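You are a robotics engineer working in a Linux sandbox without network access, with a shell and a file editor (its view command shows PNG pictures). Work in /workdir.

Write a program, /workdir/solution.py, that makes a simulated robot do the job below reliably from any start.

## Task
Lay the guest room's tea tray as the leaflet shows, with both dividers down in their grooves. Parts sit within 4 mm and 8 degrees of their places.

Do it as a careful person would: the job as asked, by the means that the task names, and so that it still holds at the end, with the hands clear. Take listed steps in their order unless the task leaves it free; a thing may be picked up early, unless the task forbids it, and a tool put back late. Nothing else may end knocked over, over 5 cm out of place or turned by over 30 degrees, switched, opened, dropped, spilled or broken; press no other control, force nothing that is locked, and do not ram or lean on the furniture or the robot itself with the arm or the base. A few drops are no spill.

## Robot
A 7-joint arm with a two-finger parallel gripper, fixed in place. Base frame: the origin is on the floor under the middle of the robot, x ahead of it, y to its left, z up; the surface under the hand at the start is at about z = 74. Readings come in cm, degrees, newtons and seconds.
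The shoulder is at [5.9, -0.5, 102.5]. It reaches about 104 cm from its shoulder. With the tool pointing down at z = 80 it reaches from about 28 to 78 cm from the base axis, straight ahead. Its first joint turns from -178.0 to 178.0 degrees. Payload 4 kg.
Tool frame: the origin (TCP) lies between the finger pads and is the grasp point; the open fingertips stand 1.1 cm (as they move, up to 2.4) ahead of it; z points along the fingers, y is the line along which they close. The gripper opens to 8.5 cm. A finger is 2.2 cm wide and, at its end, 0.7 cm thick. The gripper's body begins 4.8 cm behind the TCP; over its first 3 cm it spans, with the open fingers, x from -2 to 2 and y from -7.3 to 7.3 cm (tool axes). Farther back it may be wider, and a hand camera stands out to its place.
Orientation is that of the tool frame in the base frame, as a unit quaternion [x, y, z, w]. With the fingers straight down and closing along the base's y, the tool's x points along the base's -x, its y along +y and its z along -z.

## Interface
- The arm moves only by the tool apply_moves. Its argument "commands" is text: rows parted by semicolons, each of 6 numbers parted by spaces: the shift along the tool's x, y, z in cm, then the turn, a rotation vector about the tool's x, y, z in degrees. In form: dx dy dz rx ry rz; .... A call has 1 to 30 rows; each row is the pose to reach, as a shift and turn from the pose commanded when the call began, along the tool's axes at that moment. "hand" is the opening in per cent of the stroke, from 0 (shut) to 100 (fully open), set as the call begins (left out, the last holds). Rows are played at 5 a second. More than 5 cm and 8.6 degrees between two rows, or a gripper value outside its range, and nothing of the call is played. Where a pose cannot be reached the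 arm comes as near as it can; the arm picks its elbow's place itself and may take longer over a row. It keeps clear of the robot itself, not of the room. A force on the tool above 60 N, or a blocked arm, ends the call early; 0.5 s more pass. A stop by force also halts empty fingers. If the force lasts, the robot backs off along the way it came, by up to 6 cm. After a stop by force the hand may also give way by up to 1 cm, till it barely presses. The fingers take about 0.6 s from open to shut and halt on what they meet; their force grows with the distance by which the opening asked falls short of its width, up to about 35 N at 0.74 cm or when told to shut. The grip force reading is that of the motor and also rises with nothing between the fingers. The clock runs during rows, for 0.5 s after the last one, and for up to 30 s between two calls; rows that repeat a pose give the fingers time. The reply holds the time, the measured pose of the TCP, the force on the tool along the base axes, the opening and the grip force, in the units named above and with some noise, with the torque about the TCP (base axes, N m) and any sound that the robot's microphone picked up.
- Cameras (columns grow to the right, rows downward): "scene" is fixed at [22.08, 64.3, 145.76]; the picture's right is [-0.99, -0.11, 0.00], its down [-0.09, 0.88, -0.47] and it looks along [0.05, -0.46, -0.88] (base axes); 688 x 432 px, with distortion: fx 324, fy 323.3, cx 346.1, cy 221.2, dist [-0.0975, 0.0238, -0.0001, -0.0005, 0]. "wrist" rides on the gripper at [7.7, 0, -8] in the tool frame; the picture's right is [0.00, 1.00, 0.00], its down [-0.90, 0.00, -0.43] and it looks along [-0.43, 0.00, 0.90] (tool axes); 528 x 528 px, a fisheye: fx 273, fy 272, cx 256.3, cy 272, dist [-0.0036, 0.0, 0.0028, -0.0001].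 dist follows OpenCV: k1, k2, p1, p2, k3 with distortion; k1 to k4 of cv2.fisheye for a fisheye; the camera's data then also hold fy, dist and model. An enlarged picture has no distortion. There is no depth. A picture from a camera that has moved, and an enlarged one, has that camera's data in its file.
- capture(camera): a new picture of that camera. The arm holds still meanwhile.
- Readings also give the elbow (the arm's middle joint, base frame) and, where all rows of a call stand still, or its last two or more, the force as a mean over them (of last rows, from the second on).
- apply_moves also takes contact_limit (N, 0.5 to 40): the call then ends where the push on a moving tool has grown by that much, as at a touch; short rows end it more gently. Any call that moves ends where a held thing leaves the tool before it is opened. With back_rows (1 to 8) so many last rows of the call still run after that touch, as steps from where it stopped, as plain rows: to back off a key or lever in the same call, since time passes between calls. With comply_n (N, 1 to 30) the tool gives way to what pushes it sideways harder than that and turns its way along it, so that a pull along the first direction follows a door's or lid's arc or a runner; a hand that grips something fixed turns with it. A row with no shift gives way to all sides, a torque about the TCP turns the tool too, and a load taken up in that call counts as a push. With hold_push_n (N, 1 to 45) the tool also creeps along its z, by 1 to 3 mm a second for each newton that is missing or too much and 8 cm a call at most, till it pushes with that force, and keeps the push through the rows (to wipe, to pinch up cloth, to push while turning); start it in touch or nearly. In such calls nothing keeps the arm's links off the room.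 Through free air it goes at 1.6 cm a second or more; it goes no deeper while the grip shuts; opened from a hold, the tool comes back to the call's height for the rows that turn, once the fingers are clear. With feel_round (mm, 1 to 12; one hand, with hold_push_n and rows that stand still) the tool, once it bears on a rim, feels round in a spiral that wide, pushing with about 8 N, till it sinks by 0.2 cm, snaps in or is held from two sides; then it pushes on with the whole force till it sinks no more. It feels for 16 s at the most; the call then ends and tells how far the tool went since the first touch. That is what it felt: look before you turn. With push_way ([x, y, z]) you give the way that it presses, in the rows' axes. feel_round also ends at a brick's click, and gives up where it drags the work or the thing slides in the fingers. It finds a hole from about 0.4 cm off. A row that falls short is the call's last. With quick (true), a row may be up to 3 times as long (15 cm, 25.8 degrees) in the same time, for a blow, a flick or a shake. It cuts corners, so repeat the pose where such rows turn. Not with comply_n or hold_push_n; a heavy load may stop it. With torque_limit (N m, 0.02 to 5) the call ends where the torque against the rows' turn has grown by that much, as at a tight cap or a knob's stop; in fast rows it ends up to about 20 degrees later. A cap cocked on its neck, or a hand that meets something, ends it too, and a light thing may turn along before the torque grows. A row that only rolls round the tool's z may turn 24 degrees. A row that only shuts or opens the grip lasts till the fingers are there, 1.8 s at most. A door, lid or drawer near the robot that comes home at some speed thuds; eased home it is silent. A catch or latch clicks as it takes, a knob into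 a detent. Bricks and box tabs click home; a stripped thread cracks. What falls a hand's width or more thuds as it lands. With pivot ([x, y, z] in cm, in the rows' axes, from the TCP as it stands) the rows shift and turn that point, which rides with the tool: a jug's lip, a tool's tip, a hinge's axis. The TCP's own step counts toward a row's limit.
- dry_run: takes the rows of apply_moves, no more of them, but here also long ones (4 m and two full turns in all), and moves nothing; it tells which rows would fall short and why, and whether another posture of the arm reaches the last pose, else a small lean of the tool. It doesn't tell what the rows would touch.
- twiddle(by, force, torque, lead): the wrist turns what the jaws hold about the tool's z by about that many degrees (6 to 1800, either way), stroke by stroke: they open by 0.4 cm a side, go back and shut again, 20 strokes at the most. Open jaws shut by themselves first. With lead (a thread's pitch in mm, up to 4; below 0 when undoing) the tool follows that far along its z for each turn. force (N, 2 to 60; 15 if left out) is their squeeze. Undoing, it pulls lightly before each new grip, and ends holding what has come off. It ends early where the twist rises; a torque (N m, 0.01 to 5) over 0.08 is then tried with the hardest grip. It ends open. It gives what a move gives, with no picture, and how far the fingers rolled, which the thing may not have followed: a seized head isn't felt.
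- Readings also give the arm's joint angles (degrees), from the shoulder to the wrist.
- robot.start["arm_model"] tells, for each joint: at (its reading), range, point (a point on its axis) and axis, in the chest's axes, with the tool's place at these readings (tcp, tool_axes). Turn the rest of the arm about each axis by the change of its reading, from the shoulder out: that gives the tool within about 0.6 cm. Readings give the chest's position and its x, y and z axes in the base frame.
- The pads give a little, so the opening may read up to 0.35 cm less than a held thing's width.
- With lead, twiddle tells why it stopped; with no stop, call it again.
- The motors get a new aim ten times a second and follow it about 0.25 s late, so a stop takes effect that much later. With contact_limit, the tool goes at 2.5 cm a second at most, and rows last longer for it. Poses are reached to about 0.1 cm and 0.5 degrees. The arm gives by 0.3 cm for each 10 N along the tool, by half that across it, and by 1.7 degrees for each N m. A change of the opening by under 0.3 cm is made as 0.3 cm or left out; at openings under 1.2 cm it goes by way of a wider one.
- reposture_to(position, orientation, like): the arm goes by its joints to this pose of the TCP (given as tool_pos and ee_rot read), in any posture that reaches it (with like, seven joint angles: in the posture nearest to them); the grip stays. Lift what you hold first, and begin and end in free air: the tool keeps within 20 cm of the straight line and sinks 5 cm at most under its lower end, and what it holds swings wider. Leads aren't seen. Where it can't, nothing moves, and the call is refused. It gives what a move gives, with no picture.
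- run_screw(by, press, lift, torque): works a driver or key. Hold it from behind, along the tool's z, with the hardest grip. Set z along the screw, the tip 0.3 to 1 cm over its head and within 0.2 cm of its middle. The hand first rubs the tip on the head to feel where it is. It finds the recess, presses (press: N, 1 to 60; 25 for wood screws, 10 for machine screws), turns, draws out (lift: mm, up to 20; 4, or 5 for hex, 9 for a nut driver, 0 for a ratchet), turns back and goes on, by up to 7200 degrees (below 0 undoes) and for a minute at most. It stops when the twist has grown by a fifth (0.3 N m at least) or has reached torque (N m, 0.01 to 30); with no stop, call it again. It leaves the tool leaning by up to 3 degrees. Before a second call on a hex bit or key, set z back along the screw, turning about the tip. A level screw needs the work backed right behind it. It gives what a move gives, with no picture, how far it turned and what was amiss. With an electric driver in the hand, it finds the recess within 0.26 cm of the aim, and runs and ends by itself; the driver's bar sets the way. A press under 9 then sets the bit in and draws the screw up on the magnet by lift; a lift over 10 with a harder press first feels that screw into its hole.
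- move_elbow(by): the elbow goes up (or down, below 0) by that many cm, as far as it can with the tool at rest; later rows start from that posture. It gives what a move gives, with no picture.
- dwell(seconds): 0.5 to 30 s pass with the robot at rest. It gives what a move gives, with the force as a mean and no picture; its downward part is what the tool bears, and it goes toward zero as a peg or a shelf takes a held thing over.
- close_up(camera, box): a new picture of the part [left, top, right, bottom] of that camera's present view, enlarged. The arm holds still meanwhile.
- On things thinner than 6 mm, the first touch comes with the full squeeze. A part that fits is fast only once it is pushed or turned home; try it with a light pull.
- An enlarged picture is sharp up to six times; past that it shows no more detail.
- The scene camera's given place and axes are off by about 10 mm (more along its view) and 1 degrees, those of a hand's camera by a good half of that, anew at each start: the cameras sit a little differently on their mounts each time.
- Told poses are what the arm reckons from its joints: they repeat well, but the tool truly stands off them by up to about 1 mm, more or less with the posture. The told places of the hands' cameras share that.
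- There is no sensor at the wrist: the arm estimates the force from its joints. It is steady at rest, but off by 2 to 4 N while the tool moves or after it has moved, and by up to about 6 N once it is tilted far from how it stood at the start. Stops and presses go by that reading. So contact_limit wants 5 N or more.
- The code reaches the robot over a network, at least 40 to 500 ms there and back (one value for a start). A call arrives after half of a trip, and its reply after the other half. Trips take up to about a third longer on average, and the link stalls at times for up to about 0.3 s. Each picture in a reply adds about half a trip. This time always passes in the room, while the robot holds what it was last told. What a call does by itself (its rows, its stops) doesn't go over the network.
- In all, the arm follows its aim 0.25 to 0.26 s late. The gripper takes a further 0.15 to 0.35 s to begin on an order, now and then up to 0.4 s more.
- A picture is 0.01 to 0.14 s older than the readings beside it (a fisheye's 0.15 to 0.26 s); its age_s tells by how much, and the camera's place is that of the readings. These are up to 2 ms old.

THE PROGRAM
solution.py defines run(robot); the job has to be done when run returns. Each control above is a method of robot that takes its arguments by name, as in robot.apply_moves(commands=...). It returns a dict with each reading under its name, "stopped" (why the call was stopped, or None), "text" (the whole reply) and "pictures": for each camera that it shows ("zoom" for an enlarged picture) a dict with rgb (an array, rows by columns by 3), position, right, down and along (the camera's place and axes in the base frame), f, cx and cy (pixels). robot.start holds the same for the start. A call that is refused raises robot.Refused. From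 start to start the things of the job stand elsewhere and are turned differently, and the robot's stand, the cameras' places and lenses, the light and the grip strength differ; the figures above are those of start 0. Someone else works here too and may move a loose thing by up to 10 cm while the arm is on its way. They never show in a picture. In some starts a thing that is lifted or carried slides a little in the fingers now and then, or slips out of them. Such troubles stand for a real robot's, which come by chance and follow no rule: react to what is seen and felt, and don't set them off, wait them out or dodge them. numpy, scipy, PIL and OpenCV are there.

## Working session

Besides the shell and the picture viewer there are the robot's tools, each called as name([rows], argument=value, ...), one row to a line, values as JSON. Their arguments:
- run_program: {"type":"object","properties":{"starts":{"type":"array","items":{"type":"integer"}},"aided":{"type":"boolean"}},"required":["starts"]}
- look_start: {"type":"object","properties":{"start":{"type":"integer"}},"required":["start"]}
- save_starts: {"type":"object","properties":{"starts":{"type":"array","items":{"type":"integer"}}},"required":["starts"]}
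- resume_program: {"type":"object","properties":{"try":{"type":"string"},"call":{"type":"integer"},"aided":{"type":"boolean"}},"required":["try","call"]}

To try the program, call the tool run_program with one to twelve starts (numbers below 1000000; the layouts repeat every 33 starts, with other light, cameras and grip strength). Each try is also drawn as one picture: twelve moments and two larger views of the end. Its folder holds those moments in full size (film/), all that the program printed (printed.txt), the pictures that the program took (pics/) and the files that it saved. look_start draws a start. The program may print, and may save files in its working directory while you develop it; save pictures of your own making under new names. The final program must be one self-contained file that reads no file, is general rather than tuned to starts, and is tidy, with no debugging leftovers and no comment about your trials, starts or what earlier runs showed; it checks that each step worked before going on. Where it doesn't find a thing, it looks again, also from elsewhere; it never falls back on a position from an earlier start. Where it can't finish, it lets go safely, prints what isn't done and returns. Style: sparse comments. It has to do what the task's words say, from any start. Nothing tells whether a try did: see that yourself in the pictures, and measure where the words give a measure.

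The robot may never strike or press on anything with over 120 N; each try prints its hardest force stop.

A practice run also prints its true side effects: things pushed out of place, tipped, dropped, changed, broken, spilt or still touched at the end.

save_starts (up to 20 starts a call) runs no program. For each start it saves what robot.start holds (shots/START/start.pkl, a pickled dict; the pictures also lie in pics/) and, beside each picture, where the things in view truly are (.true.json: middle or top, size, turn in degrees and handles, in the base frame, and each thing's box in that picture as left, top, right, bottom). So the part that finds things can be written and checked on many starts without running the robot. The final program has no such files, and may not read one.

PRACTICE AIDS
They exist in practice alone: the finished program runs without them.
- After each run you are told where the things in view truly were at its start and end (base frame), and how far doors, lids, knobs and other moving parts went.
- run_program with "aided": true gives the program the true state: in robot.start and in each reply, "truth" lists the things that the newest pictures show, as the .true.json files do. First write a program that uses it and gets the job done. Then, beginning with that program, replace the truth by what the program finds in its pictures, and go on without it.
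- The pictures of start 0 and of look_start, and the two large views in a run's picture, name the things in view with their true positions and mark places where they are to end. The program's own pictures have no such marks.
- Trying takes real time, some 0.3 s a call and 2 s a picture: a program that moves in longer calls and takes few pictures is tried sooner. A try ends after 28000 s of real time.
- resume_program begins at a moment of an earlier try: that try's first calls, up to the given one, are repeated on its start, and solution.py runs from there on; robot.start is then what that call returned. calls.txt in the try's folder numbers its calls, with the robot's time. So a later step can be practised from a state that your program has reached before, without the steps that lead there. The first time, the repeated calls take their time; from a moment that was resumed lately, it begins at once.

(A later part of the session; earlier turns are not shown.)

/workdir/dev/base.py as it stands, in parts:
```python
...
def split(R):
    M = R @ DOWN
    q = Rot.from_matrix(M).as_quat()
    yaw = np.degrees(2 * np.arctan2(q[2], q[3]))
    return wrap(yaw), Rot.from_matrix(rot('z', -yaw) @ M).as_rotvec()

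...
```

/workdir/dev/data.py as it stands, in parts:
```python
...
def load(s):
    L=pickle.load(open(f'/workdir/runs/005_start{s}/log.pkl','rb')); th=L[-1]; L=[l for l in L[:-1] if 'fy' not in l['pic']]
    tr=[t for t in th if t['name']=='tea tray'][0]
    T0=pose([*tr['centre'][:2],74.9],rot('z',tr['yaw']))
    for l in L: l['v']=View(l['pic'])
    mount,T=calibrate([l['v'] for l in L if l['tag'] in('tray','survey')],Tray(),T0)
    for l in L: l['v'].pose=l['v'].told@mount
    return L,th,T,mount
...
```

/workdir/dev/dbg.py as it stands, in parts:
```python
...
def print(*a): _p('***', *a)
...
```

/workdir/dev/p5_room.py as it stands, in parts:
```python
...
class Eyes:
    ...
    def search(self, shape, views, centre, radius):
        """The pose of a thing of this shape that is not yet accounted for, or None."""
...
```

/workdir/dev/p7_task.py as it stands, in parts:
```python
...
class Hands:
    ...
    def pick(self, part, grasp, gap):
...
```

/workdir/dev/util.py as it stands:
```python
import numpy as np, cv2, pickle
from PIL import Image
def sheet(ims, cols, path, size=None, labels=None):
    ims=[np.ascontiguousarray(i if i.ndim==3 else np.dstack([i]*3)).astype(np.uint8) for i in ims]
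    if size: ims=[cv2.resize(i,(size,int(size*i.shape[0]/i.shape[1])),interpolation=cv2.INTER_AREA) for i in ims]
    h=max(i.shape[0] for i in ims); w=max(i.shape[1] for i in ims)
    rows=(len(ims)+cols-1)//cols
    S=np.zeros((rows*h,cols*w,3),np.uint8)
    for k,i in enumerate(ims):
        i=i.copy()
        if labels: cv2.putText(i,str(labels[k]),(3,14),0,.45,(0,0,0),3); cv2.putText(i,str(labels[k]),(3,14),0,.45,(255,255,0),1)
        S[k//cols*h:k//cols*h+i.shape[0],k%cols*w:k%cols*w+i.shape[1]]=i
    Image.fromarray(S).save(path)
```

```bash
cd /workdir && f(){ grep -v -E "lined" runs/009_start$1/trace.txt | cut -c1-150 | sed -E 's/ tray \[.*//; s/stopped in row ([0-9]+): the force on the tool changed by as much a/r\1 F/' | awk -v a=$2 -v b=$3 '$1>=a && $1<=b'; }; echo == 3; f 3 255 360; echo == 7; f 7 0 330 | grep -v "search" | head -150
```

```text
== 3
257   438  lowered -0.02 [-0.02 -0.02 -0.02 | -0.1 0.2 0.3] [2.7, -1.7, -0.2]
263   448  INSPECT left biscuit carton OK [0.06 -0.01 -0.06 | 1.0 -0.2 0.3] 0.89/193
265   453  plan biscuit carton cost 10 w 6.2 gap 0.90 lean 0 0 twist 87 90 to [2.40 -5.00 1.90 | 0.0 0.0 90.0] 0.1s
268   457  refit biscuit carton [27.59 -14.80 0.91 | -0.0 -0.0 52.3] 0.86/127
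271   463  picked open 6.14 force 3.6 inhand [0.00 -0.03 -0.05 | 0.5 -0.0 -0.1]
273   468  inhand [-0.10 -0.19 -0.23 | 0.7 -0.2 -0.0] 0.86 F 3.3 0.1s
275   472 *** right biscuit carton: the biscuit carton slipped out
278   477  search biscuit carton [-2.72 -6.53 4.60 | 139.0 90.0 49.6] 0.78 0.91 3.4s
280   484  plan none 0.1s
280   484  plan biscuit carton cost 480 w 3.0 gap 0.90 lean 0 0 twist -5 -9 to [33.01 -9.56 3.12 | -176.4 90.0 48.6] 16.9s
283   512  refit biscuit carton None 0.41/92
283   512 *** right biscuit carton: the biscuit carton is no longer there
286   518  search biscuit carton [-3.78 -6.95 4.60 | 141.2 90.0 50.9] 0.81 0.82 2.6s
288   524  plan none 0.1s
288   524  plan biscuit carton cost 480 w 3.0 gap 0.90 lean 0 0 twist -7 -9 to [33.01 -9.56 3.12 | -176.4 90.0 48.6] 17.0s
291   550  refit biscuit carton None 0.30/94
291   550 *** right biscuit carton: the biscuit carton is no longer there
294   557  search biscuit carton [-3.93 -7.01 4.60 | 49.8 90.0 140.3] 0.82 0.80 3.1s
296   563  plan none 0.1s
296   563  plan biscuit carton cost 480 w 3.0 gap 0.90 lean 0 0 twist -8 -9 to [33.01 -9.56 3.12 | 3.6 90.0 48.6] 16.6s
299   589  refit biscuit carton None 0.40/95
299   589 *** right biscuit carton: the biscuit carton is no longer there
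302   596  search biscuit carton [-4.02 -7.01 4.60 | 167.2 90.0 77.5] 0.74 0.79 2.3s
304   601  plan none 0.1s
304   601  plan biscuit carton cost 480 w 3.0 gap 0.90 lean 0 0 twist -7 -9 to [33.01 -9.56 3.12 | -176.4 90.0 48.6] 16.1s
307   626  refit biscuit carton None 0.35/97
307   626 *** right biscuit carton: the biscuit carton is no longer there
310   632  search biscuit carton [-4.02 -7.04 4.60 | 152.5 90.0 63.1] 0.74 0.79 2.0s
312   637  plan none 0.1s
312   637  plan biscuit carton cost 480 w 3.0 gap 0.90 lean 0 0 twist -7 -9 to [33.01 -9.56 3.12 | -176.4 90.0 48.6] 14.5s
315   657  refit biscuit carton None 0.37/98
315   657 *** right biscuit carton: the biscuit carton is no longer there
318   664  search biscuit carton [-4.02 -7.00 4.60 | 140.8 90.0 51.0] 0.75 0.77 1.8s
320   669  plan none 0.1s
320   669  plan biscuit carton cost 481 w 3.0 gap 0.90 lean 1 0 twist -9 -9 to [33.01 -9.56 3.12 | -176.4 90.0 48.6] 16.3s
323   694  refit biscuit carton None 0.28/95
323   694 *** right biscuit carton: the biscuit carton is no longer there
326   701  search biscuit carton [9.84 -2.05 2.64 | -1.6 -5.8 6.1] 0.64 0.61 2.6s
328   707 tray None 0.22/112
332   718  plan cup cost 7 w 5.7 gap 0.90 lean 0 0 twist 54 -104 to [-9.80 -4.80 4.30 | 0.0 0.0 180.0] 0.1s
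335   726  refit cup [-24.40 -15.71 3.19 | 0.0 -0.0 -0.0] 0.80/203
338   733  picked open 5.59 force 19.4 inhand [0.03 0.00 -0.04 | -0.2 0.3 -0.0]
341   741  inhand [0.10 -0.03 -0.04 | 0.0 -0.0 -0.2] 0.73 F 18.7 0.5s
344   747  lowered 0.01 [0.04 -0.02 0.01 | -0.2 -0.4 0.0] [0.4, 0.3, -1.3]
350   757  INSPECT left cup OK [0.02 0.02 -0.00 | 0.1 -0.2 0.0] 0.84/391
351   761 *** time cap
== 7
 17    26 setup [44.68 41.64 74.90 | -0.0 -0.0 -45.1] mount [0.21 -0.66 0.19 | -0.8 -0.4 -0.4] board [0.04 -2.50 0.00 | 0.0 0.0 -0.1] rack [-22.45 7.5
 19    36  plan divider cost 8 w 5.6 gap 0.90 lean 0 0 twist 70 86 to [-2.60 5.80 4.50 | 0.0 0.0 180.0] 0.0s
 22    43  refit divider [-20.67 7.51 3.09 | -0.0 0.0 179.9] 0.79/64
 25    48  picked open 5.59 force 16.5 inhand [-0.05 0.00 0.03 | 0.1 -0.2 0.4]
 26    48    STOP stopped in row 14: the held thing left the tool; the command [1.5, 0.7, -0.4] 0.0 5.12
 26    52 *** left divider: the divider slipped out
 31    59  plan none 0.0s
 31    59  plan none 1.5s
 31    59 *** left divider: the divider cannot be taken where it lies
 34    64  plan divider cost 8 w 5.6 gap 0.90 lean 0 0 twist 68 86 to [-2.60 5.80 4.50 | 0.0 0.0 180.0] 0.0s
 37    68  refit divider [-24.30 7.54 2.85 | 0.2 -1.7 179.6] 0.83/64
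 40    74  picked open 5.59 force 20.6 inhand [-0.02 0.00 0.04 | 0.1 -0.1 0.2]
 42    78  inhand [-0.00 -0.01 -0.41 | 0.1 0.1 -0.2] 0.88 F 20.5 0.1s
 44    79  inhand [-0.00 -0.02 -0.36 | 0.3 0.1 -0.4] 0.87 F 20.6 0.1s
 46    80    STOP r8 F [-1.5, 0.5, 0.3] 20.9 5.59
 46    82  lowered 2.88 [-0.03 0.03 2.88 | 0.3 -0.0 0.1] [-1.5, 0.5, 0.3]
 48    84  inhand [-0.11 -0.01 -0.38 | -0.1 2.8 0.0] 0.91 F 20.5 0.1s
 50    85    STOP r8 F [-0.1, -0.7, 0.3] 20.7 5.59
 50    87  lowered 2.85 [0.02 0.00 2.85 | -0.2 -0.1 0.0] [-0.1, -0.7, 0.3]
 52    88  inhand [-0.29 -0.02 -0.36 | 0.1 7.2 -0.5] 0.90 F 20.0 0.1s
 54    89  inhand [-0.25 -0.01 -0.49 | -0.6 4.1 0.5] 0.82 F 20.4 0.1s
 56    90  inhand [-0.29 -0.00 -0.37 | 0.1 7.1 -0.3] 0.87 F 20.5 0.1s
 58    92  inhand [-0.26 -0.00 -0.50 | -0.9 4.2 0.7] 0.79 F 20.6 0.1s
 60    93    STOP r8 F [0.9, 0.0, 0.5] 20.8 5.59
 60    95  lowered 2.74 [0.01 -0.12 2.74 | -0.0 0.0 -0.0] [0.9, 0.0, 0.5]
 62    96  inhand [-0.28 0.01 -0.34 | -0.1 8.1 -0.2] 0.88 F 20.4 0.1s
 64    97  inhand [-0.26 -0.02 -0.47 | -0.2 5.4 0.2] 0.79 F 21.2 0.1s
 66    99    STOP r8 F [-1.2, -0.6, 1.4] 20.5 5.59
 66   101  lowered 2.76 [-0.06 0.13 2.76 | -0.1 -0.1 -0.1] [-1.2, -0.6, 1.4]
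 67   102 *** left divider: the divider does not go down
 69   105  inhand [-0.25 -0.01 -0.32 | 0.0 8.5 0.2] 0.92 F 20.7 0.1s
 71   107  inhand [-0.27 0.00 -0.32 | 0.1 8.7 0.3] 0.89 F 20.1 0.1s
 74   113  lowered 0.17 [0.05 -0.03 0.16 | 0.1 0.1 -0.1] [0.6, -0.8, 3.8]
 78   119  plan none 0.0s
 78   119  plan none 1.3s
 78   119 *** left divider: the divider cannot be taken where it lies
 81   124  plan none 0.0s
 81   124  plan none 1.3s
 81   124 *** left divider: the divider cannot be taken where it lies
 84   130  plan none 0.0s
 84   130  plan none 1.3s
 84   130 *** left divider: the divider cannot be taken where it lies
 87   135  plan none 0.0s
 87   135  plan none 1.3s
 87   135 *** left divider: the divider cannot be taken where it lies
 90   140  plan divider cost 9 w 5.6 gap 0.90 lean 2 0 twist 68 90 to [2.60 5.80 4.50 | 0.0 0.0 180.0] 0.0s
 93   144  refit divider [-24.33 7.61 2.80 | -0.0 -2.0 179.2] 0.84/64
 96   150  picked open 5.59 force 21.1 inhand [-0.02 0.00 0.02 | 0.1 -0.1 -0.2]
 98   154  inhand [0.04 -0.03 0.31 | -0.2 2.4 0.1] 0.90 F 18.7 0.1s
101   160  lowered -0.03 [0.02 -0.01 -0.03 | -0.3 0.1 -0.2] [0.8, 0.8, 0.3]
107   169  INSPECT right divider OK [0.08 -0.07 -0.09 | 1.0 0.7 179.8] 0.78/143
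109   173  plan tea carton cost 2 w 4.6 gap 0.90 lean 0 0 twist 30 83 to [-5.20 5.80 6.40 | 0.0 0.0 180.0] 0.0s
112   179  refit tea carton [29.61 -3.56 4.40 | 0.0 0.0 92.4] 0.87/177
115   184  picked open 4.56 force 7.1 inhand [-0.06 0.00 -0.06 | 0.1 0.3 -0.0]
117   190  inhand [-0.16 0.03 -0.17 | 0.1 -0.0 -0.2] 0.92 F 7.7 0.1s
119   192    STOP stopped in row 12: the force on the tool changed by as much  [-1.0, -0.2, 1.9] 7.1 4.56
119   195  lowered 3.28 [-0.06 0.04 3.28 | 0.0 0.1 0.1] [-1.0, -0.2, 1.9]
121   196  inhand [-0.13 0.02 -0.18 | -0.1 -0.0 -0.0] 0.91 F 7.3 0.1s
123   198    STOP stopped in row 12: the force on the tool changed by as much  [0.5, -0.5, 1.7] 7.7 4.56
123   200  lowered 3.26 [0.02 0.01 3.26 | -0.2 0.1 -0.2] [0.5, -0.5, 1.7]
125   202  inhand [-0.15 -0.02 -0.13 | -0.1 0.2 -0.0] 0.92 F 7.2 0.1s
127   203    STOP stopped in row 12: the force on the tool changed by as much  [-0.3, 1.0, 2.1] 7.5 4.56
127   206  lowered 3.29 [0.02 -0.03 3.29 | 0.3 -0.2 0.2] [-0.3, 1.0, 2.1]
133   215  INSPECT tea carton BAD None 0.34/343
137   224  plan tea carton cost 95 w 3.4 gap 0.90 lean 37 52 twist 64 -11 to [-5.20 5.80 6.40 | 0.0 0.0 180.0] 0.0s
140   232  refit tea carton None 0.30/96
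140   232 *** tea carton: the tea carton is no longer there
145   241  plan none 0.0s
145   241  plan none 5.6s
145   241 *** tea carton: the tea carton cannot be taken where it lies
148   251  plan none 0.0s
148   251  plan none 5.6s
148   251 *** tea carton: the tea carton cannot be taken where it lies
151   260  plan none 0.0s
151   260  plan none 5.7s
151   260 *** tea carton: the tea carton cannot be taken where it lies
154   270  plan none 0.0s
154   270  plan none 5.8s
154   270 *** tea carton: the tea carton cannot be taken where it lies
157   280  plan none 0.0s
157   280  plan none 5.6s
157   280 *** tea carton: the tea carton cannot be taken where it lies
160   290  plan coffee carton cost 58 w 3.4 gap 0.90 lean 23 22 twist -27 -2 to [0.00 5.80 6.40 | 0.0 0.0 180.0] 0.1s
163   296  refit coffee carton [-34.16 13.87 4.40 | -0.0 -0.0 -175.7] 0.70/74
166   302  picked open 3.4 force 9.0 inhand [0.00 0.09 0.01 | 0.1 0.0 -0.2]
168   307  inhand [-0.02 0.14 0.35 | 3.8 0.2 0.7] 0.75 F 11.3 0.2s
170   308  inhand [-0.04 0.21 0.32 | 4.0 0.4 0.8] 0.82 F 11.0 0.1s
172   309    STOP r3 F [-0.1, 3.0, 1.1] 11.4 3.37
172   311  lowered 6.38 [-0.03 -0.03 6.38 | -0.1 0.2 -0.0] [-0.1, 3.0, 1.1]
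174   312  inhand [-0.06 0.22 0.40 | 5.8 0.6 0.6] 0.83 F 11.5 0.1s
176   313    STOP r4 F [0.6, 4.1, -0.1] 10.6 3.37
176   314  lowered 6.41 [0.06 -0.12 6.41 | -0.1 0.1 -0.4] [0.6, 4.1, -0.1]
178   315  inhand [-0.07 0.27 0.52 | 8.5 0.5 0.4] 0.79 F 10.6 0.1s
180   316    STOP r4 F [1.2, 1.6, 0.5] 11.2 3.37
180   318  lowered 6.41 [0.09 -0.35 6.42 | -0.4 -0.1 0.1] [1.2, 1.6, 0.5]
182   319  inhand [-0.05 0.33 0.64 | 11.2 0.6 0.1] 0.86 F 11.6 0.1s
184   320    STOP r4 F [1.6, 3.3, 2.3] 11.3 3.37
184   321  lowered 6.50 [0.02 0.05 6.51 | -0.5 -0.1 -0.0] [1.6, 3.3, 2.3]
185   322 *** coffee carton: the coffee carton does not go down
187   327  inhand [-0.08 0.38 0.89 | 18.8 1.0 0.3] 0.91 F 11.4 45.7s
189   329  inhand [-0.09 0.36 0.73 | 18.3 0.7 0.1] 0.86 F 11.3 0.1s
192   336  lowered -0.07 [-0.00 0.02 -0.07 | 0.1 0.2 0.2] [0.6, 2.3, 0.4]
196   343  plan coffee carton cost 58 w 3.4 gap 0.90 lean 22 22 twist -27 -2 to [0.00 5.80 6.40 | 0.0 0.0 180.0] 0.1s
199   349  refit coffee carton [-34.19 13.78 4.40 | 0.0 -0.0 -176.4] 0.85/74
202   355  picked open 3.37 force 8.4 inhand [0.00 -0.02 0.01 | -0.2 0.1 -0.1]
204   360  inhand [-0.04 0.08 -0.14 | 0.8 0.2 0.3] 0.84 F 9.2 0.1s
207   369  lowered -0.11 [0.00 0.01 -0.11 | 0.1 0.0 -0.0] [-0.7, 2.5, 0.4]
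213   380  INSPECT coffee carton OK [-0.05 0.16 -0.02 | -0.1 0.2 179.3] 0.84/322
215   384  plan sugar carton cost 2 w 4.6 gap 0.90 lean 0 0 twist -38 -87 to [5.20 5.80 6.40 | 0.0 0.0 180.0] 0.0s
218   392  refit sugar carton [24.79 2.85 4.40 | -0.0 -0.0 -148.9] 0.92/177
221   398  picked open 4.56 force 8.4 inhand [-0.00 0.00 -0.04 | -0.0 0.1 0.2]
223   402  inhand [0.10 -0.04 -0.16 | 0.1 0.5 0.3] 0.94 F 8.3 0.1s
226   410  lowered -0.03 [0.02 0.08 -0.03 | 0.1 -0.1 0.3] [0.5, 0.4, 0.2]
232   420  INSPECT sugar carton OK [0.04 -0.09 -0.06 | -0.0 -0.2 179.5] 0.93/308
234   425  plan none 15.6s
234   425  plan milk pot cost 302 w 3.8 gap 0.90 lean 3 0 twist 87 81 to [-32.98 -13.45 1.25 | 0.0 0.0 45.1] 478.8s
237   459  refit milk pot [-32.04 -1.04 1.25 | 0.0 0.0 44.7] 0.78/81
240   465  picked open 3.72 force 20.6 inhand [0.01 -0.00 -0.04 | -0.0 -0.1 -0.1]
242   468  inhand [-0.17 0.07 0.23 | 0.4 0.7 -0.1] 0.87 F 20.7 0.1s
245   473  lowered 0.26 [0.08 0.13 0.26 | 0.1 -0.1 -0.1] [-1.0, -0.7, 4.7]
249   479  refit cup None 0.19/225
249   479 *** left milk pot: something has been moved
254   486  plan none 12.1s
254   486  plan milk pot cost 301 w 3.8 gap 0.90 lean 2 0 twist 5 6 to [23.04 -1.53 1.25 | -0.0 0.0 -14.9] 480.9s
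257   522  refit milk pot [-32.80 -13.20 1.25 | 0.0 -0.0 44.7] 0.80/81
260   528  picked open 3.81 force 20.1 inhand [0.00 -0.07 -0.05 | -0.0 -0.0 -0.3]
263   537  inhand [-0.01 0.04 0.16 | 1.2 -0.6 -0.3] 0.86 F 20.6 0.1s
266   540    STOP r6 F [-1.1, 0.0, 2.2] 20.7 3.81
266   542  lowered 0.22 [0.03 0.04 0.22 | 0.1 -0.1 -0.0] [-1.1, 0.0, 2.2]
270   550  plan none 21.7s
270   550  plan milk pot cost 300 w 3.8 gap 0.90 lean 0 0 twist 99 99 to [21.02 -13.53 1.25 | 0.0 0.0 45.1] 515.1s
273   584  refit milk pot [20.96 -13.51 1.25 | 0.0 0.0 45.0] 0.81/82
276   591  picked open 3.76 force 16.9 inhand [-0.05 0.09 -0.05 | 0.2 0.1 0.2]
278   592  inhand [-0.11 0.22 0.19 | 1.0 0.9 0.2] 0.84 F 16.9 0.1s
281   596    STOP r6 F [-1.8, -0.5, 2.1] 16.3 3.76
281   598  lowered 0.25 [0.03 -0.01 0.25 | 0.0 0.3 -0.3] [-1.8, -0.5, 2.1]
285   604  plan none 18.8s
285   604  plan milk pot cost 300 w 3.8 gap 0.90 lean 0 0 twist 54 54 to [21.02 -13.53 1.25 | 0.0 0.0 45.1] 512.2s
288   638  refit milk pot [21.22 -13.57 1.25 | 0.0 0.0 44.6] 0.82/80
291   644  picked open 3.76 force 16.9 inhand [-0.01 -0.05 0.08 | -0.1 0.1 -0.2]
293   646  inhand [0.02 0.12 0.25 | 1.0 -0.7 -0.2] 0.85 F 16.6 0.0s
296   651  lowered 0.18 [0.04 -0.01 0.18 | 0.1 -0.3 0.0] [-2.3, -0.9, 4.7]
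300   658  plan none 17.6s
300   658  plan milk pot cost 300 w 3.8 gap 0.90 lean 0 0 twist -66 -66 to [21.02 -13.53 1.25 | 0.0 0.0 45.1] 459.2s
303   695  refit milk pot [21.18 -13.67 1.26 | 0.0 0.0 45.2] 0.85/82
306   702  picked open 3.81 force 16.3 inhand [-0.01 0.01 0.05 | -0.2 0.1 -0.2]
308   703  inhand [0.04 -0.09 0.21 | -1.2 -0.5 -0.2] 0.87 F 16.3 0.1s
311   706    STOP r6 F [-1.7, 0.0, 0.3] 17.0 3.81
311   708  lowered 0.20 [0.00 0.03 0.20 | 0.2 0.2 0.0] [-1.7, 0.0, 0.3]
315   714  plan none 18.5s
```

```bash
cd /workdir && cat dev/pics.py; grep -E "search" runs/009_start7/trace.txt | sed -n 12,30p | cut -c1-140; python3 - <<'E'
import pickle
L=pickle.load(open('/workdir/runs/009_start7/log.pkl','rb'))
print(L[26][1]); print(L[26][2]['text'])
print(L[25][2]['text'])
E
ls runs/009_start4/pics | tail -2; ls runs/009_start8/pics | tail -2;  ls runs/009_start12/pics | tail -2; ls -la --time-style=full-iso runs/009_start*/trace.txt
```

```text
import sys,glob,os; sys.path.insert(0,'/workdir/dev')
from util import *
run,a,b=sys.argv[1],int(sys.argv[2]),int(sys.argv[3]); size=int(sys.argv[4]) if len(sys.argv)>4 else 240
F=sorted(glob.glob(f'/workdir/runs/{run}/pics/*_zoom.png'),key=lambda f:int(os.path.basename(f).split('_')[0]))
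F=[f for f in F if a<=int(os.path.basename(f).split('_')[0])<=b][:int(sys.argv[5]) if len(sys.argv)>5 else 32]
sheet([np.array(Image.open(f).convert('RGB')) for f in F],1920//size,'/tmp/a.png',size,[os.path.basename(f).split('_')[0] for f in F])
 17    26  search cup [30.70 10.65 3.20 | 0.0 -0.0 162.2] 0.91 1.00 0.5s
 29    55  search divider [-21.70 8.64 2.22 | 96.6 85.4 -172.8] 0.73 0.97 1.3s
135   218  search tea carton [-11.63 6.29 3.89 | 91.8 -0.8 -88.6] 0.61 0.84 4.4s
143   237  search tea carton [-10.92 6.69 2.13 | 90.8 3.7 -85.9] 0.74 0.99 2.8s
252   484  search cup [-27.07 -21.81 2.66 | -8.1 -11.8 123.8] 0.93 0.99 0.2s
{'commands': '-0.006 0.002 -1.578 0.000 0.000 0.000; -0.012 0.005 -3.157 0.000 0.000 0.000; -0.012 0.005 -3.157 0.000 0.000 0.000; -2.022 -0.161 -3.149 0.001 0.002 -0.008; -4.032 -0.326 -3.142 0.002 0.005 -0.016; -6.040 -0.492 -2.838 0.003 0.007 -0.024; -7.048 -0.574 -3.605 0.003 0.008 -0.027; -8.056 -0.655 -4.371 0.004 0.009 -0.031; -9.064 -0.737 -5.137 0.004 0.010 -0.035; -10.072 -0.818 -5.904 0.004 0.011 -0.039; -12.082 -0.984 -6.053 0.005 0.014 -0.047; -14.093 -1.149 -6.203 0.006 0.016 -0.055; -16.103 -1.314 -6.196 0.007 0.018 -0.063; -18.112 -1.480 -6.188 0.008 0.021 -0.071; -18.111 -1.480 -5.845 0.008 0.021 -0.071; -18.111 -1.480 -5.845 0.008 0.021 -0.071'}
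time: 51.6
tool_pos: [46.39, 48.4, 87.46]
ee_rot: [0.387, 0.922, 0.001, 0.001]
ft_force: [1.5, 0.7, -0.4]
torque: [-0.31, 0.16, -0.03]
opening: 5.12
gripper_force: 0.0
joint angles: [46.8, 52.3, -8.0, 56.4, 6.8, 71.4, 80.6]
elbow: [29.2, 23.89, 128.28]
joints allow a turn about the tool's z of: [280.0, -110.0]
chest position: [-0.01, 0.01, 102.47]
chest axes: [[1.0, 0.0002, -0.0001], [-0.0002, 1.0, 0.0], [0.0001, 0.0, 1.0]]
stopped in row 14: the held thing left the tool; the commanded pose is now the measured one
time: 48.5
tool_pos: [35.29, 61.57, 81.24]
ee_rot: [0.387, 0.922, 0.0, 0.002]
ft_force: [0.2, 0.0, 1.0]
mean force: [0.14, 0.03, 0.91]
torque: [-0.13, 0.0, 0.0]
opening: 5.59
gripper_force: 16.5
joint angles: [62.4, 64.7, -7.3, 41.2, 7.1, 74.4, 67.1]
elbow: [24.1, 33.41, 120.5]
joints allow a turn about the tool's z of: [260.0, -120.0]
chest position: [-0.01, 0.01, 102.47]
chest axes: [[1.0, 0.0, 0.0], [0.0, 1.0, 0.0], [0.0, 0.0, 1.0]]
188_zoom.json
188_zoom.png
247_zoom.json
247_zoom.png
234_zoom.json
234_zoom.png
-rw-r--r-- 1 agent agent 16130 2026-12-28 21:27:07.171779616 +0000 runs/009_start0/trace.txt
-rw-r--r-- 1 agent agent  8533 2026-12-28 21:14:36.566612190 +0000 runs/009_start1/trace.txt
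-rw-r--r-- 1 agent agent  9313 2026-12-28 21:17:08.248702866 +0000 runs/009_start10/trace.txt
-rw-r--r-- 1 agent agent  9512 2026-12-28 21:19:37.052433145 +0000 runs/009_start2/trace.txt
-rw-r--r-- 1 agent agent 14824 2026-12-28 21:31:22.855108617 +0000 runs/009_start3/trace.txt
-rw-r--r-- 1 agent agent 21580 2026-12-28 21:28:28.244658443 +0000 runs/009_start5/trace.txt
-rw-r--r-- 1 agent agent 15963 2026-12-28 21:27:02.715015555 +0000 runs/009_start6/trace.txt
-rw-r--r-- 1 agent agent 14711 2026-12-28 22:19:52.368251358 +0000 runs/009_start7/trace.txt
-rw-r--r-- 1 agent agent 19353 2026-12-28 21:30:50.928262168 +0000 runs/009_start9/trace.txt
```

```bash
cd /workdir && python3 dev/pics.py 009_start7 27 47 400 4 2>&1 | tail -2
```

```text
(no output)
```

```bash
cd /workdir && python3 dev/pics.py 009_start7 27 47 480 8; ls -la --time-style=full-iso runs/009_start4/pics | tail -2;  ls -la --time-style=full-iso runs/009_start8/pics | tail -2; ls -la --time-style=full-iso runs/009_start12/pics | tail -2; nproc; free -g
```

```text
-rw-r--r-- 1 agent agent    199 1970-01-01 00:00:00.000000000 +0000 188_zoom.json
-rw-r--r-- 1 agent agent 360462 1970-01-01 00:00:00.000000000 +0000 188_zoom.png
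-rw-r--r-- 1 agent agent    199 1970-01-01 00:00:00.000000000 +0000 247_zoom.json
-rw-r--r-- 1 agent agent 430780 1970-01-01 00:00:00.000000000 +0000 247_zoom.png
-rw-r--r-- 1 agent agent    198 1970-01-01 00:00:00.000000000 +0000 234_zoom.json
-rw-r--r-- 1 agent agent 363493 1970-01-01 00:00:00.000000000 +0000 234_zoom.png
2
               total        used        free      shared  buff/cache   available
Mem:               3           0           3           0           0           3
Swap:              0           0           0
```

View /tmp/a.png

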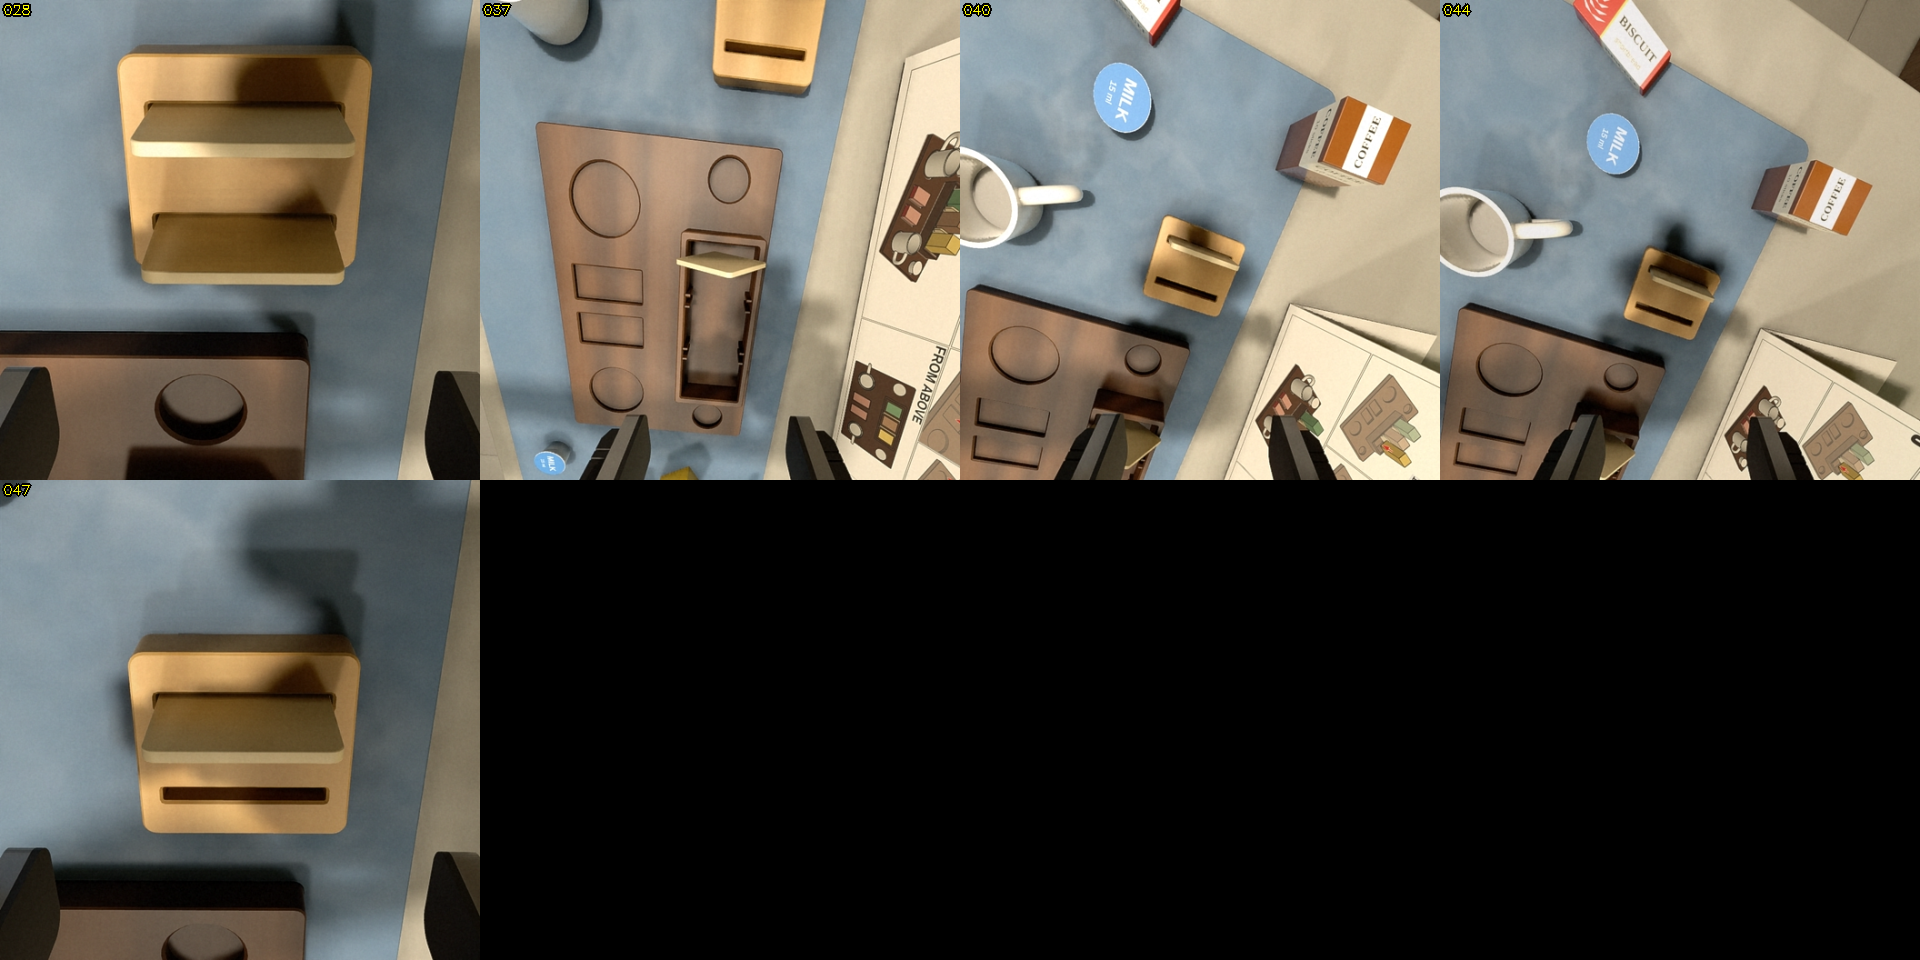

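```bash
cd /workdir && python3 - <<'E'
import glob,re
for f in sorted(glob.glob('runs/00[789]_start*/trace.txt')):
    out=[];shape=None;pick=None
    for l in open(f):
        m=re.search(r'plan (\w+)',l)
        if m and m.group(1)!='none': shape=m.group(1)
        m=re.search(r'picked open ([\d.]+) force ([\d.]+) inhand \[(\S+) (\S+) (\S+)',l)
        if m: pick=[float(x) for x in m.groups()]; continue
        m=re.search(r'  inhand \[(\S+) (\S+) (\S+) \| (\S+) (\S+) (\S+)\]',l)
        if m and pick:
            v=[float(x) for x in m.groups()]
            out.append('%s%.0f:%.1f%s'%(shape[:3],pick[1],v[2]-pick[4],'/%.0fd'%max(abs(v[3]),abs(v[4])) if max(abs(v[3]),abs(v[4]))>2.5 else '')); pick=None
        if 'slipped' in l: out.append('OUT(%s)'%shape); pick=None
    print(f.split('/')[1],' '.join(out))
E
```

```text
008_start0 cup21:0.1 cup20:0.1 cup17:0.1 cup17:0.1
008_start1 div17:-0.0 div18:-0.0 cof6:-0.4
008_start10 cup19:0.0 cup19:-0.0 cup19:-0.1 cup18:-0.1 cup19:-0.0
008_start12 div18:-0.1 div36:0.1 cof7:-0.1 tea5:-0.1
008_start13 div19:0.0 div26:0.1
008_start2 div17:-0.1/3d div17:-0.0 cof7:-1.0
008_start3 cup19:0.5 cup20:-0.1 cup20:0.0 cup19:0.0 cup20:-0.1
008_start4 div19:-0.1 div19:-0.0 cup20:-0.1
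008_start6 cup20:0.0 cup20:-0.0 cup20:-0.1 cup20:-0.0
009_start0 div21:-0.1 div20:-0.1 tea9:-0.0 cof9:-0.1 sug10:-0.1 mil20:0.3 mil20:0.3 mil17:0.3 mil20:0.1 mil17:0.2 mil21:0.2 bis5:-0.1 bis4:-0.1 cup17:0.0 cup17:0.0
009_start1 div17:-0.1 div17:-0.1 tea11:-0.1 cof8:-0.2 sug11:-0.1 mil17:0.1 mil17:0.1 bis5:-0.1 bis4:-0.2 cup17:-0.0 cup17:-0.0
009_start10 div4:-0.1 div4:-0.1 tea6:-0.1 cof6:-0.2 sug6:-0.2 mil4:0.0 mil4:0.2 bis10:-0.1 bis8:-0.2 cup19:0.1 cup4:0.0/3d cup19:0.2
009_start2 div17:-0.0 div17:0.0 tea9:-0.1 cof10:-0.1 sug11:-2.1/4d mil18:0.1 mil18:0.2 bis14:-0.5 bis5:-0.1 bis7:-0.2 cup18:-0.1/4d cup18:-0.0
009_start3 div18:-0.1 div19:-0.1 tea6:-0.1 cof5:0.1 sug5:-0.1 mil18:0.0 mil18:0.2 mil18:0.3 mil18:0.3 bis4:-0.2 bis4:-0.2 OUT(biscuit) cup19:0.0
009_start5 div20:-0.0 div19:-0.0 tea10:-0.1 cof11:-0.2 cof11:-0.2/3d sug11:-0.1 mil18:0.3 mil18:0.0 mil18:-0.0 mil18:-0.0 mil17:-0.0 mil18:-0.1 mil19:-0.0 mil18:0.3 mil18:0.1
009_start6 div20:-0.1 div20:-0.0 tea8:-0.5 cof8:-1.4 sug9:-0.2 mil20:0.0 mil20:0.2 mil21:0.4 mil20:0.3 mil20:0.3 mil16:-0.0 bis6:-0.1 bis5:-0.1
009_start7 OUT(divider) div21:-0.4 div21:0.3 tea7:-0.1 cof9:0.3/4d cof8:-0.2 sug8:-0.1 mil21:0.3 mil20:0.2 mil17:0.2 mil17:0.2 mil16:0.2 mil20:0.1
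009_start9 div18:-0.1 div17:-0.0 tea7:-0.1 cof6:-0.0 sug8:-0.1 mil16:0.1 mil16:0.3 mil16:-0.0 mil18:0.0 mil16:0.0 mil16:0.0 mil16:0.0 mil16:0.2 bis4:-0.2 bis5:-0.1
```

```bash
cd /workdir && python3 - <<'E'
import pickle,glob
for s in (10,1,3,5):
    L=pickle.load(open(f'runs/009_start{s}/log.pkl','rb'))
    print(s,' | '.join('%.2f>%.2f/%.0f'%(k['hand']*.085,r['opening'],r['gripper_force']) for n,k,r in L if 'hand' in k)[:1150])
E
grep -E "lowered|STOP" runs/008_start12/trace.txt runs/008_start13/trace.txt | cut -c1-150 | head -20
```

```text
10 6.50>6.53/0 | 5.35>5.60/4 | 6.50>6.56/0 | 6.50>6.56/0 | 5.35>5.60/4 | 6.50>6.56/0 | 5.20>5.15/0 | 3.07>3.36/6 | 4.30>4.32/0 | 6.40>6.40/0 | 4.27>4.54/6 | 5.50>5.50/0 | 6.40>6.40/0 | 4.27>4.54/6 | 5.50>5.50/0 | 5.60>5.50/0 | 3.55>3.81/4 | 4.70>4.77/0 | 5.60>5.63/0 | 3.55>3.81/4 | 4.70>4.77/0 | 4.80>4.77/0 | 2.75>2.94/3 | 2.42>2.91/10 | 3.90>3.97/0 | 8.00>8.00/0 | 5.95>6.14/3 | 5.62>6.05/8 | 7.10>7.17/0 | 7.50>7.55/0 | 5.45>5.60/2 | 5.12>5.60/19 | 6.60>6.66/0 | 7.50>7.55/0 | 5.45>5.70/4 | 6.60>6.66/0 | 7.50>7.55/0 | 5.45>5.60/3 | 5.12>5.60/19 | 6.60>6.66/0
1 7.40>7.45/0 | 5.35>5.60/17 | 6.50>6.53/0 | 7.40>7.39/0 | 5.35>5.60/17 | 6.50>6.53/0 | 6.40>6.53/0 | 4.27>4.52/11 | 5.50>5.48/0 | 6.40>6.47/0 | 4.27>4.55/8 | 5.50>5.48/0 | 6.40>6.41/0 | 4.27>4.52/11 | 5.50>5.48/0 | 5.60>5.48/0 | 3.55>3.80/17 | 4.70>4.67/0 | 5.60>5.60/0 | 3.55>3.77/17 | 4.70>4.76/0 | 4.80>4.76/0 | 2.75>2.96/5 | 3.90>3.92/0 | 8.00>8.09/0 | 5.95>6.12/4 | 7.10>7.08/0 | 7.50>7.48/0 | 5.45>5.60/17 | 6.60>6.64/0 | 7.50>7.57/0 | 7.50>7.57/0 | 5.45>5.60/17 | 6.60>6.64/0
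3 7.40>7.40/0 | 5.35>5.59/18 | 6.50>6.51/0 | 7.40>7.40/0 | 5.35>5.59/19 | 6.50>6.51/0 | 6.40>6.51/0 | 4.27>4.55/6 | 5.50>5.51/0 | 6.40>6.44/0 | 4.27>4.55/5 | 5.50>5.51/0 | 6.40>6.44/0 | 4.27>4.55/5 | 5.50>5.51/0 | 5.60>5.51/0 | 3.55>3.77/18 | 4.70>4.77/0 | 5.60>5.62/0 | 3.55>3.77/18 | 4.70>4.77/0 | 5.60>5.62/0 | 3.55>3.81/18 | 4.70>4.66/0 | 5.60>5.70/0 | 3.55>3.77/18 | 4.70>4.77/0 | 4.80>4.77/0 | 2.75>2.96/4 | 3.90>3.92/0 | 8.00>7.99/0 | 5.95>6.14/4 | 4.80>5.74/23 | 4.80>5.62/20 | 4.80>5.62/20 | 4.80>5.62/20 | 4.80>5.62/20 | 4.80>5.62/20 | 7.50>7.51/0 | 5.45>5.59/19 | 6.60>6.62/0
5 7.40>7.38/0 | 5.35>5.60/20 | 6.50>6.51/0 | 7.40>7.38/0 | 5.35>5.60/19 | 6.50>6.51/0 | 6.40>6.51/0 | 4.27>4.51/10 | 5.50>5.56/0 | 6.40>6.44/0 | 4.27>4.51/11 | 5.50>5.56/0 | 6.40>6.44/0 | 6.40>6.44/0 | 4.27>4.51/11 | 5.50>5.56/0 | 6.40>6.44/0 | 4.27>4.51/11 | 5.50>5.56/0 | 5.60>5.56/0 | 3.55>3.74/18 | 4.70>4.76/0 | 5.60>5.63/0 | 3.55>3.74/18 | 4.70>4.76/0 | 5.60>5.63/0 | 3.55>3.74/18 | 4.70>4.76/0 | 5.60>5.63/0 | 3.55>3.74/18 | 4.70>4.76/0 | 5.60>5.63/0 | 3.55>3.74/17 | 4.70>4.76/0 | 5.60>5.63/0 | 3.55>3.74/18 | 4.70>4.76/0 | 5.60>5.63/0 | 3.55>3.74/19 | 4.70>4.76/0 | 5.60>5.63/0 | 3.55>3.81/18 | 4.70>4.69/0 | 5.60>5.56/0 | 3.55>3.81/18
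runs/008_start12/trace.txt: 30    56    STOP stopped in row 10: the force on the tool changed by as much as was asked; the commanded pose now lies on 
runs/008_start12/trace.txt: 30    58  lowered -0.12 [-0.01 0.04 -0.11 | 0.2 -0.4 0.2] [-0.4, 0.2, 1.2]
runs/008_start12/trace.txt: 49    94    STOP stopped in row 12: the force on the tool changed by as much as was asked; the commanded pose now lies on 
runs/008_start12/trace.txt: 49    97  lowered -0.19 [0.04 0.03 -0.19 | 0.1 -0.1 -0.3] [0.0, 0.0, 2.7]
runs/008_start12/trace.txt: 68   131    STOP stopped in row 13: the force on the tool changed by as much as was asked; the commanded pose now lies on 
runs/008_start12/trace.txt: 68   134  lowered -0.16 [-0.09 0.02 -0.16 | 0.2 0.0 -0.0] [0.9, 0.6, 0.6]
runs/008_start12/trace.txt: 88   169    STOP stopped in row 15: the force on the tool changed by as much as was asked; the commanded pose now lies on 
runs/008_start12/trace.txt: 88   173  lowered -0.44 [-0.02 -0.09 -0.44 | -0.1 0.1 0.1] [1.1, 1.0, -0.4]
runs/008_start13/trace.txt: 30    60    STOP stopped in row 12: the force on the tool changed by as much as was asked; the commanded pose now lies on 
runs/008_start13/trace.txt: 30    63  lowered -0.11 [0.03 -0.00 -0.11 | -0.1 -0.1 -0.2] [1.2, -0.5, 1.5]
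runs/008_start13/trace.txt: 50    95    STOP stopped in row 7: the force on the tool changed by as much as was asked; the commanded pose now lies on t
runs/008_start13/trace.txt: 50    98  lowered 2.51 [-0.04 -0.02 2.51 | 0.2 0.3 0.2] [-0.2, 0.1, 0.4]
runs/008_start13/trace.txt: 75   144    STOP stopped in row 1: the held thing left the tool; the commanded pose is now the measured one [-3.2, -3.9, 9
```

```bash
cd /workdir && ls runs/009_start7/film; grep -n "cup" runs/009_start7/trace.txt | cut -c1-150; grep -n "cup" runs/009_start1/trace.txt | cut -c1-150 | sed -n 1,12p
```

```text
00_0s.png
01_26s.png
02_59s.png
03_84s.png
04_107s.png
05_139s.png
06_191s.png
07_249s.png
08_327s.png
09_408s.png
10_582s.png
11_762s.png
11: 17    26  search cup [-22.78 -8.14 3.21 | 0.0 -0.0 113.9] 0.88 0.99 0.8s
12: 17    26  search cup [30.70 10.65 3.20 | 0.0 -0.0 162.2] 0.91 1.00 0.5s
153:249   479  refit cup None 0.19/225
155:252   484  search cup [-27.07 -21.81 2.66 | -8.1 -11.8 123.8] 0.93 0.99 0.2s
11: 17    28  search cup [23.58 8.33 3.21 | 0.0 0.0 -29.8] 0.94 0.99 0.5s
12: 17    28  search cup [-26.27 -2.94 3.20 | 0.0 -0.0 -13.3] 0.89 0.93 0.6s
78:197   381  plan cup cost 7 w 5.7 gap 0.90 lean 0 0 twist 46 -104 to [-9.80 -4.80 4.30 | 0.0 0.0 180.0] 0.1s
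79:200   387  refit cup [-26.32 -2.97 3.21 | 0.0 -0.0 -13.3] 0.80/199
84:214   420  INSPECT left cup OK [0.10 -0.01 -0.01 | 0.4 -0.1 -0.2] 0.81/387 tray [-0.01 -0.00 0.01 | -0.0 0.0 -0.1] 0.77/239
85:216   424  plan cup cost 1 w 5.7 gap 0.90 lean 0 0 twist 80 99 to [9.80 -4.80 4.30 | 0.0 0.0 0.0] 0.0s
86:219   429  refit cup None 0.05/197
87:219   429 *** right cup: the cup is no longer there
88:222   435  search cup [22.50 -0.05 3.21 | 0.0 0.0 -46.4] 0.88 1.00 0.3s
89:224   438  plan cup cost 1 w 5.7 gap 0.90 lean 0 0 twist 66 99 to [9.80 -4.80 4.30 | 0.0 0.0 0.0] 0.0s
90:227   442  refit cup [22.50 -0.01 3.21 | 0.0 0.0 -46.1] 0.77/210
95:241   470  INSPECT right cup OK [-0.08 0.08 0.01 | -0.0 -0.2 0.2] 0.88/393 tray [-0.01 -0.01 0.01 | -0.0 -0.0 0.0] 0.84/222
```

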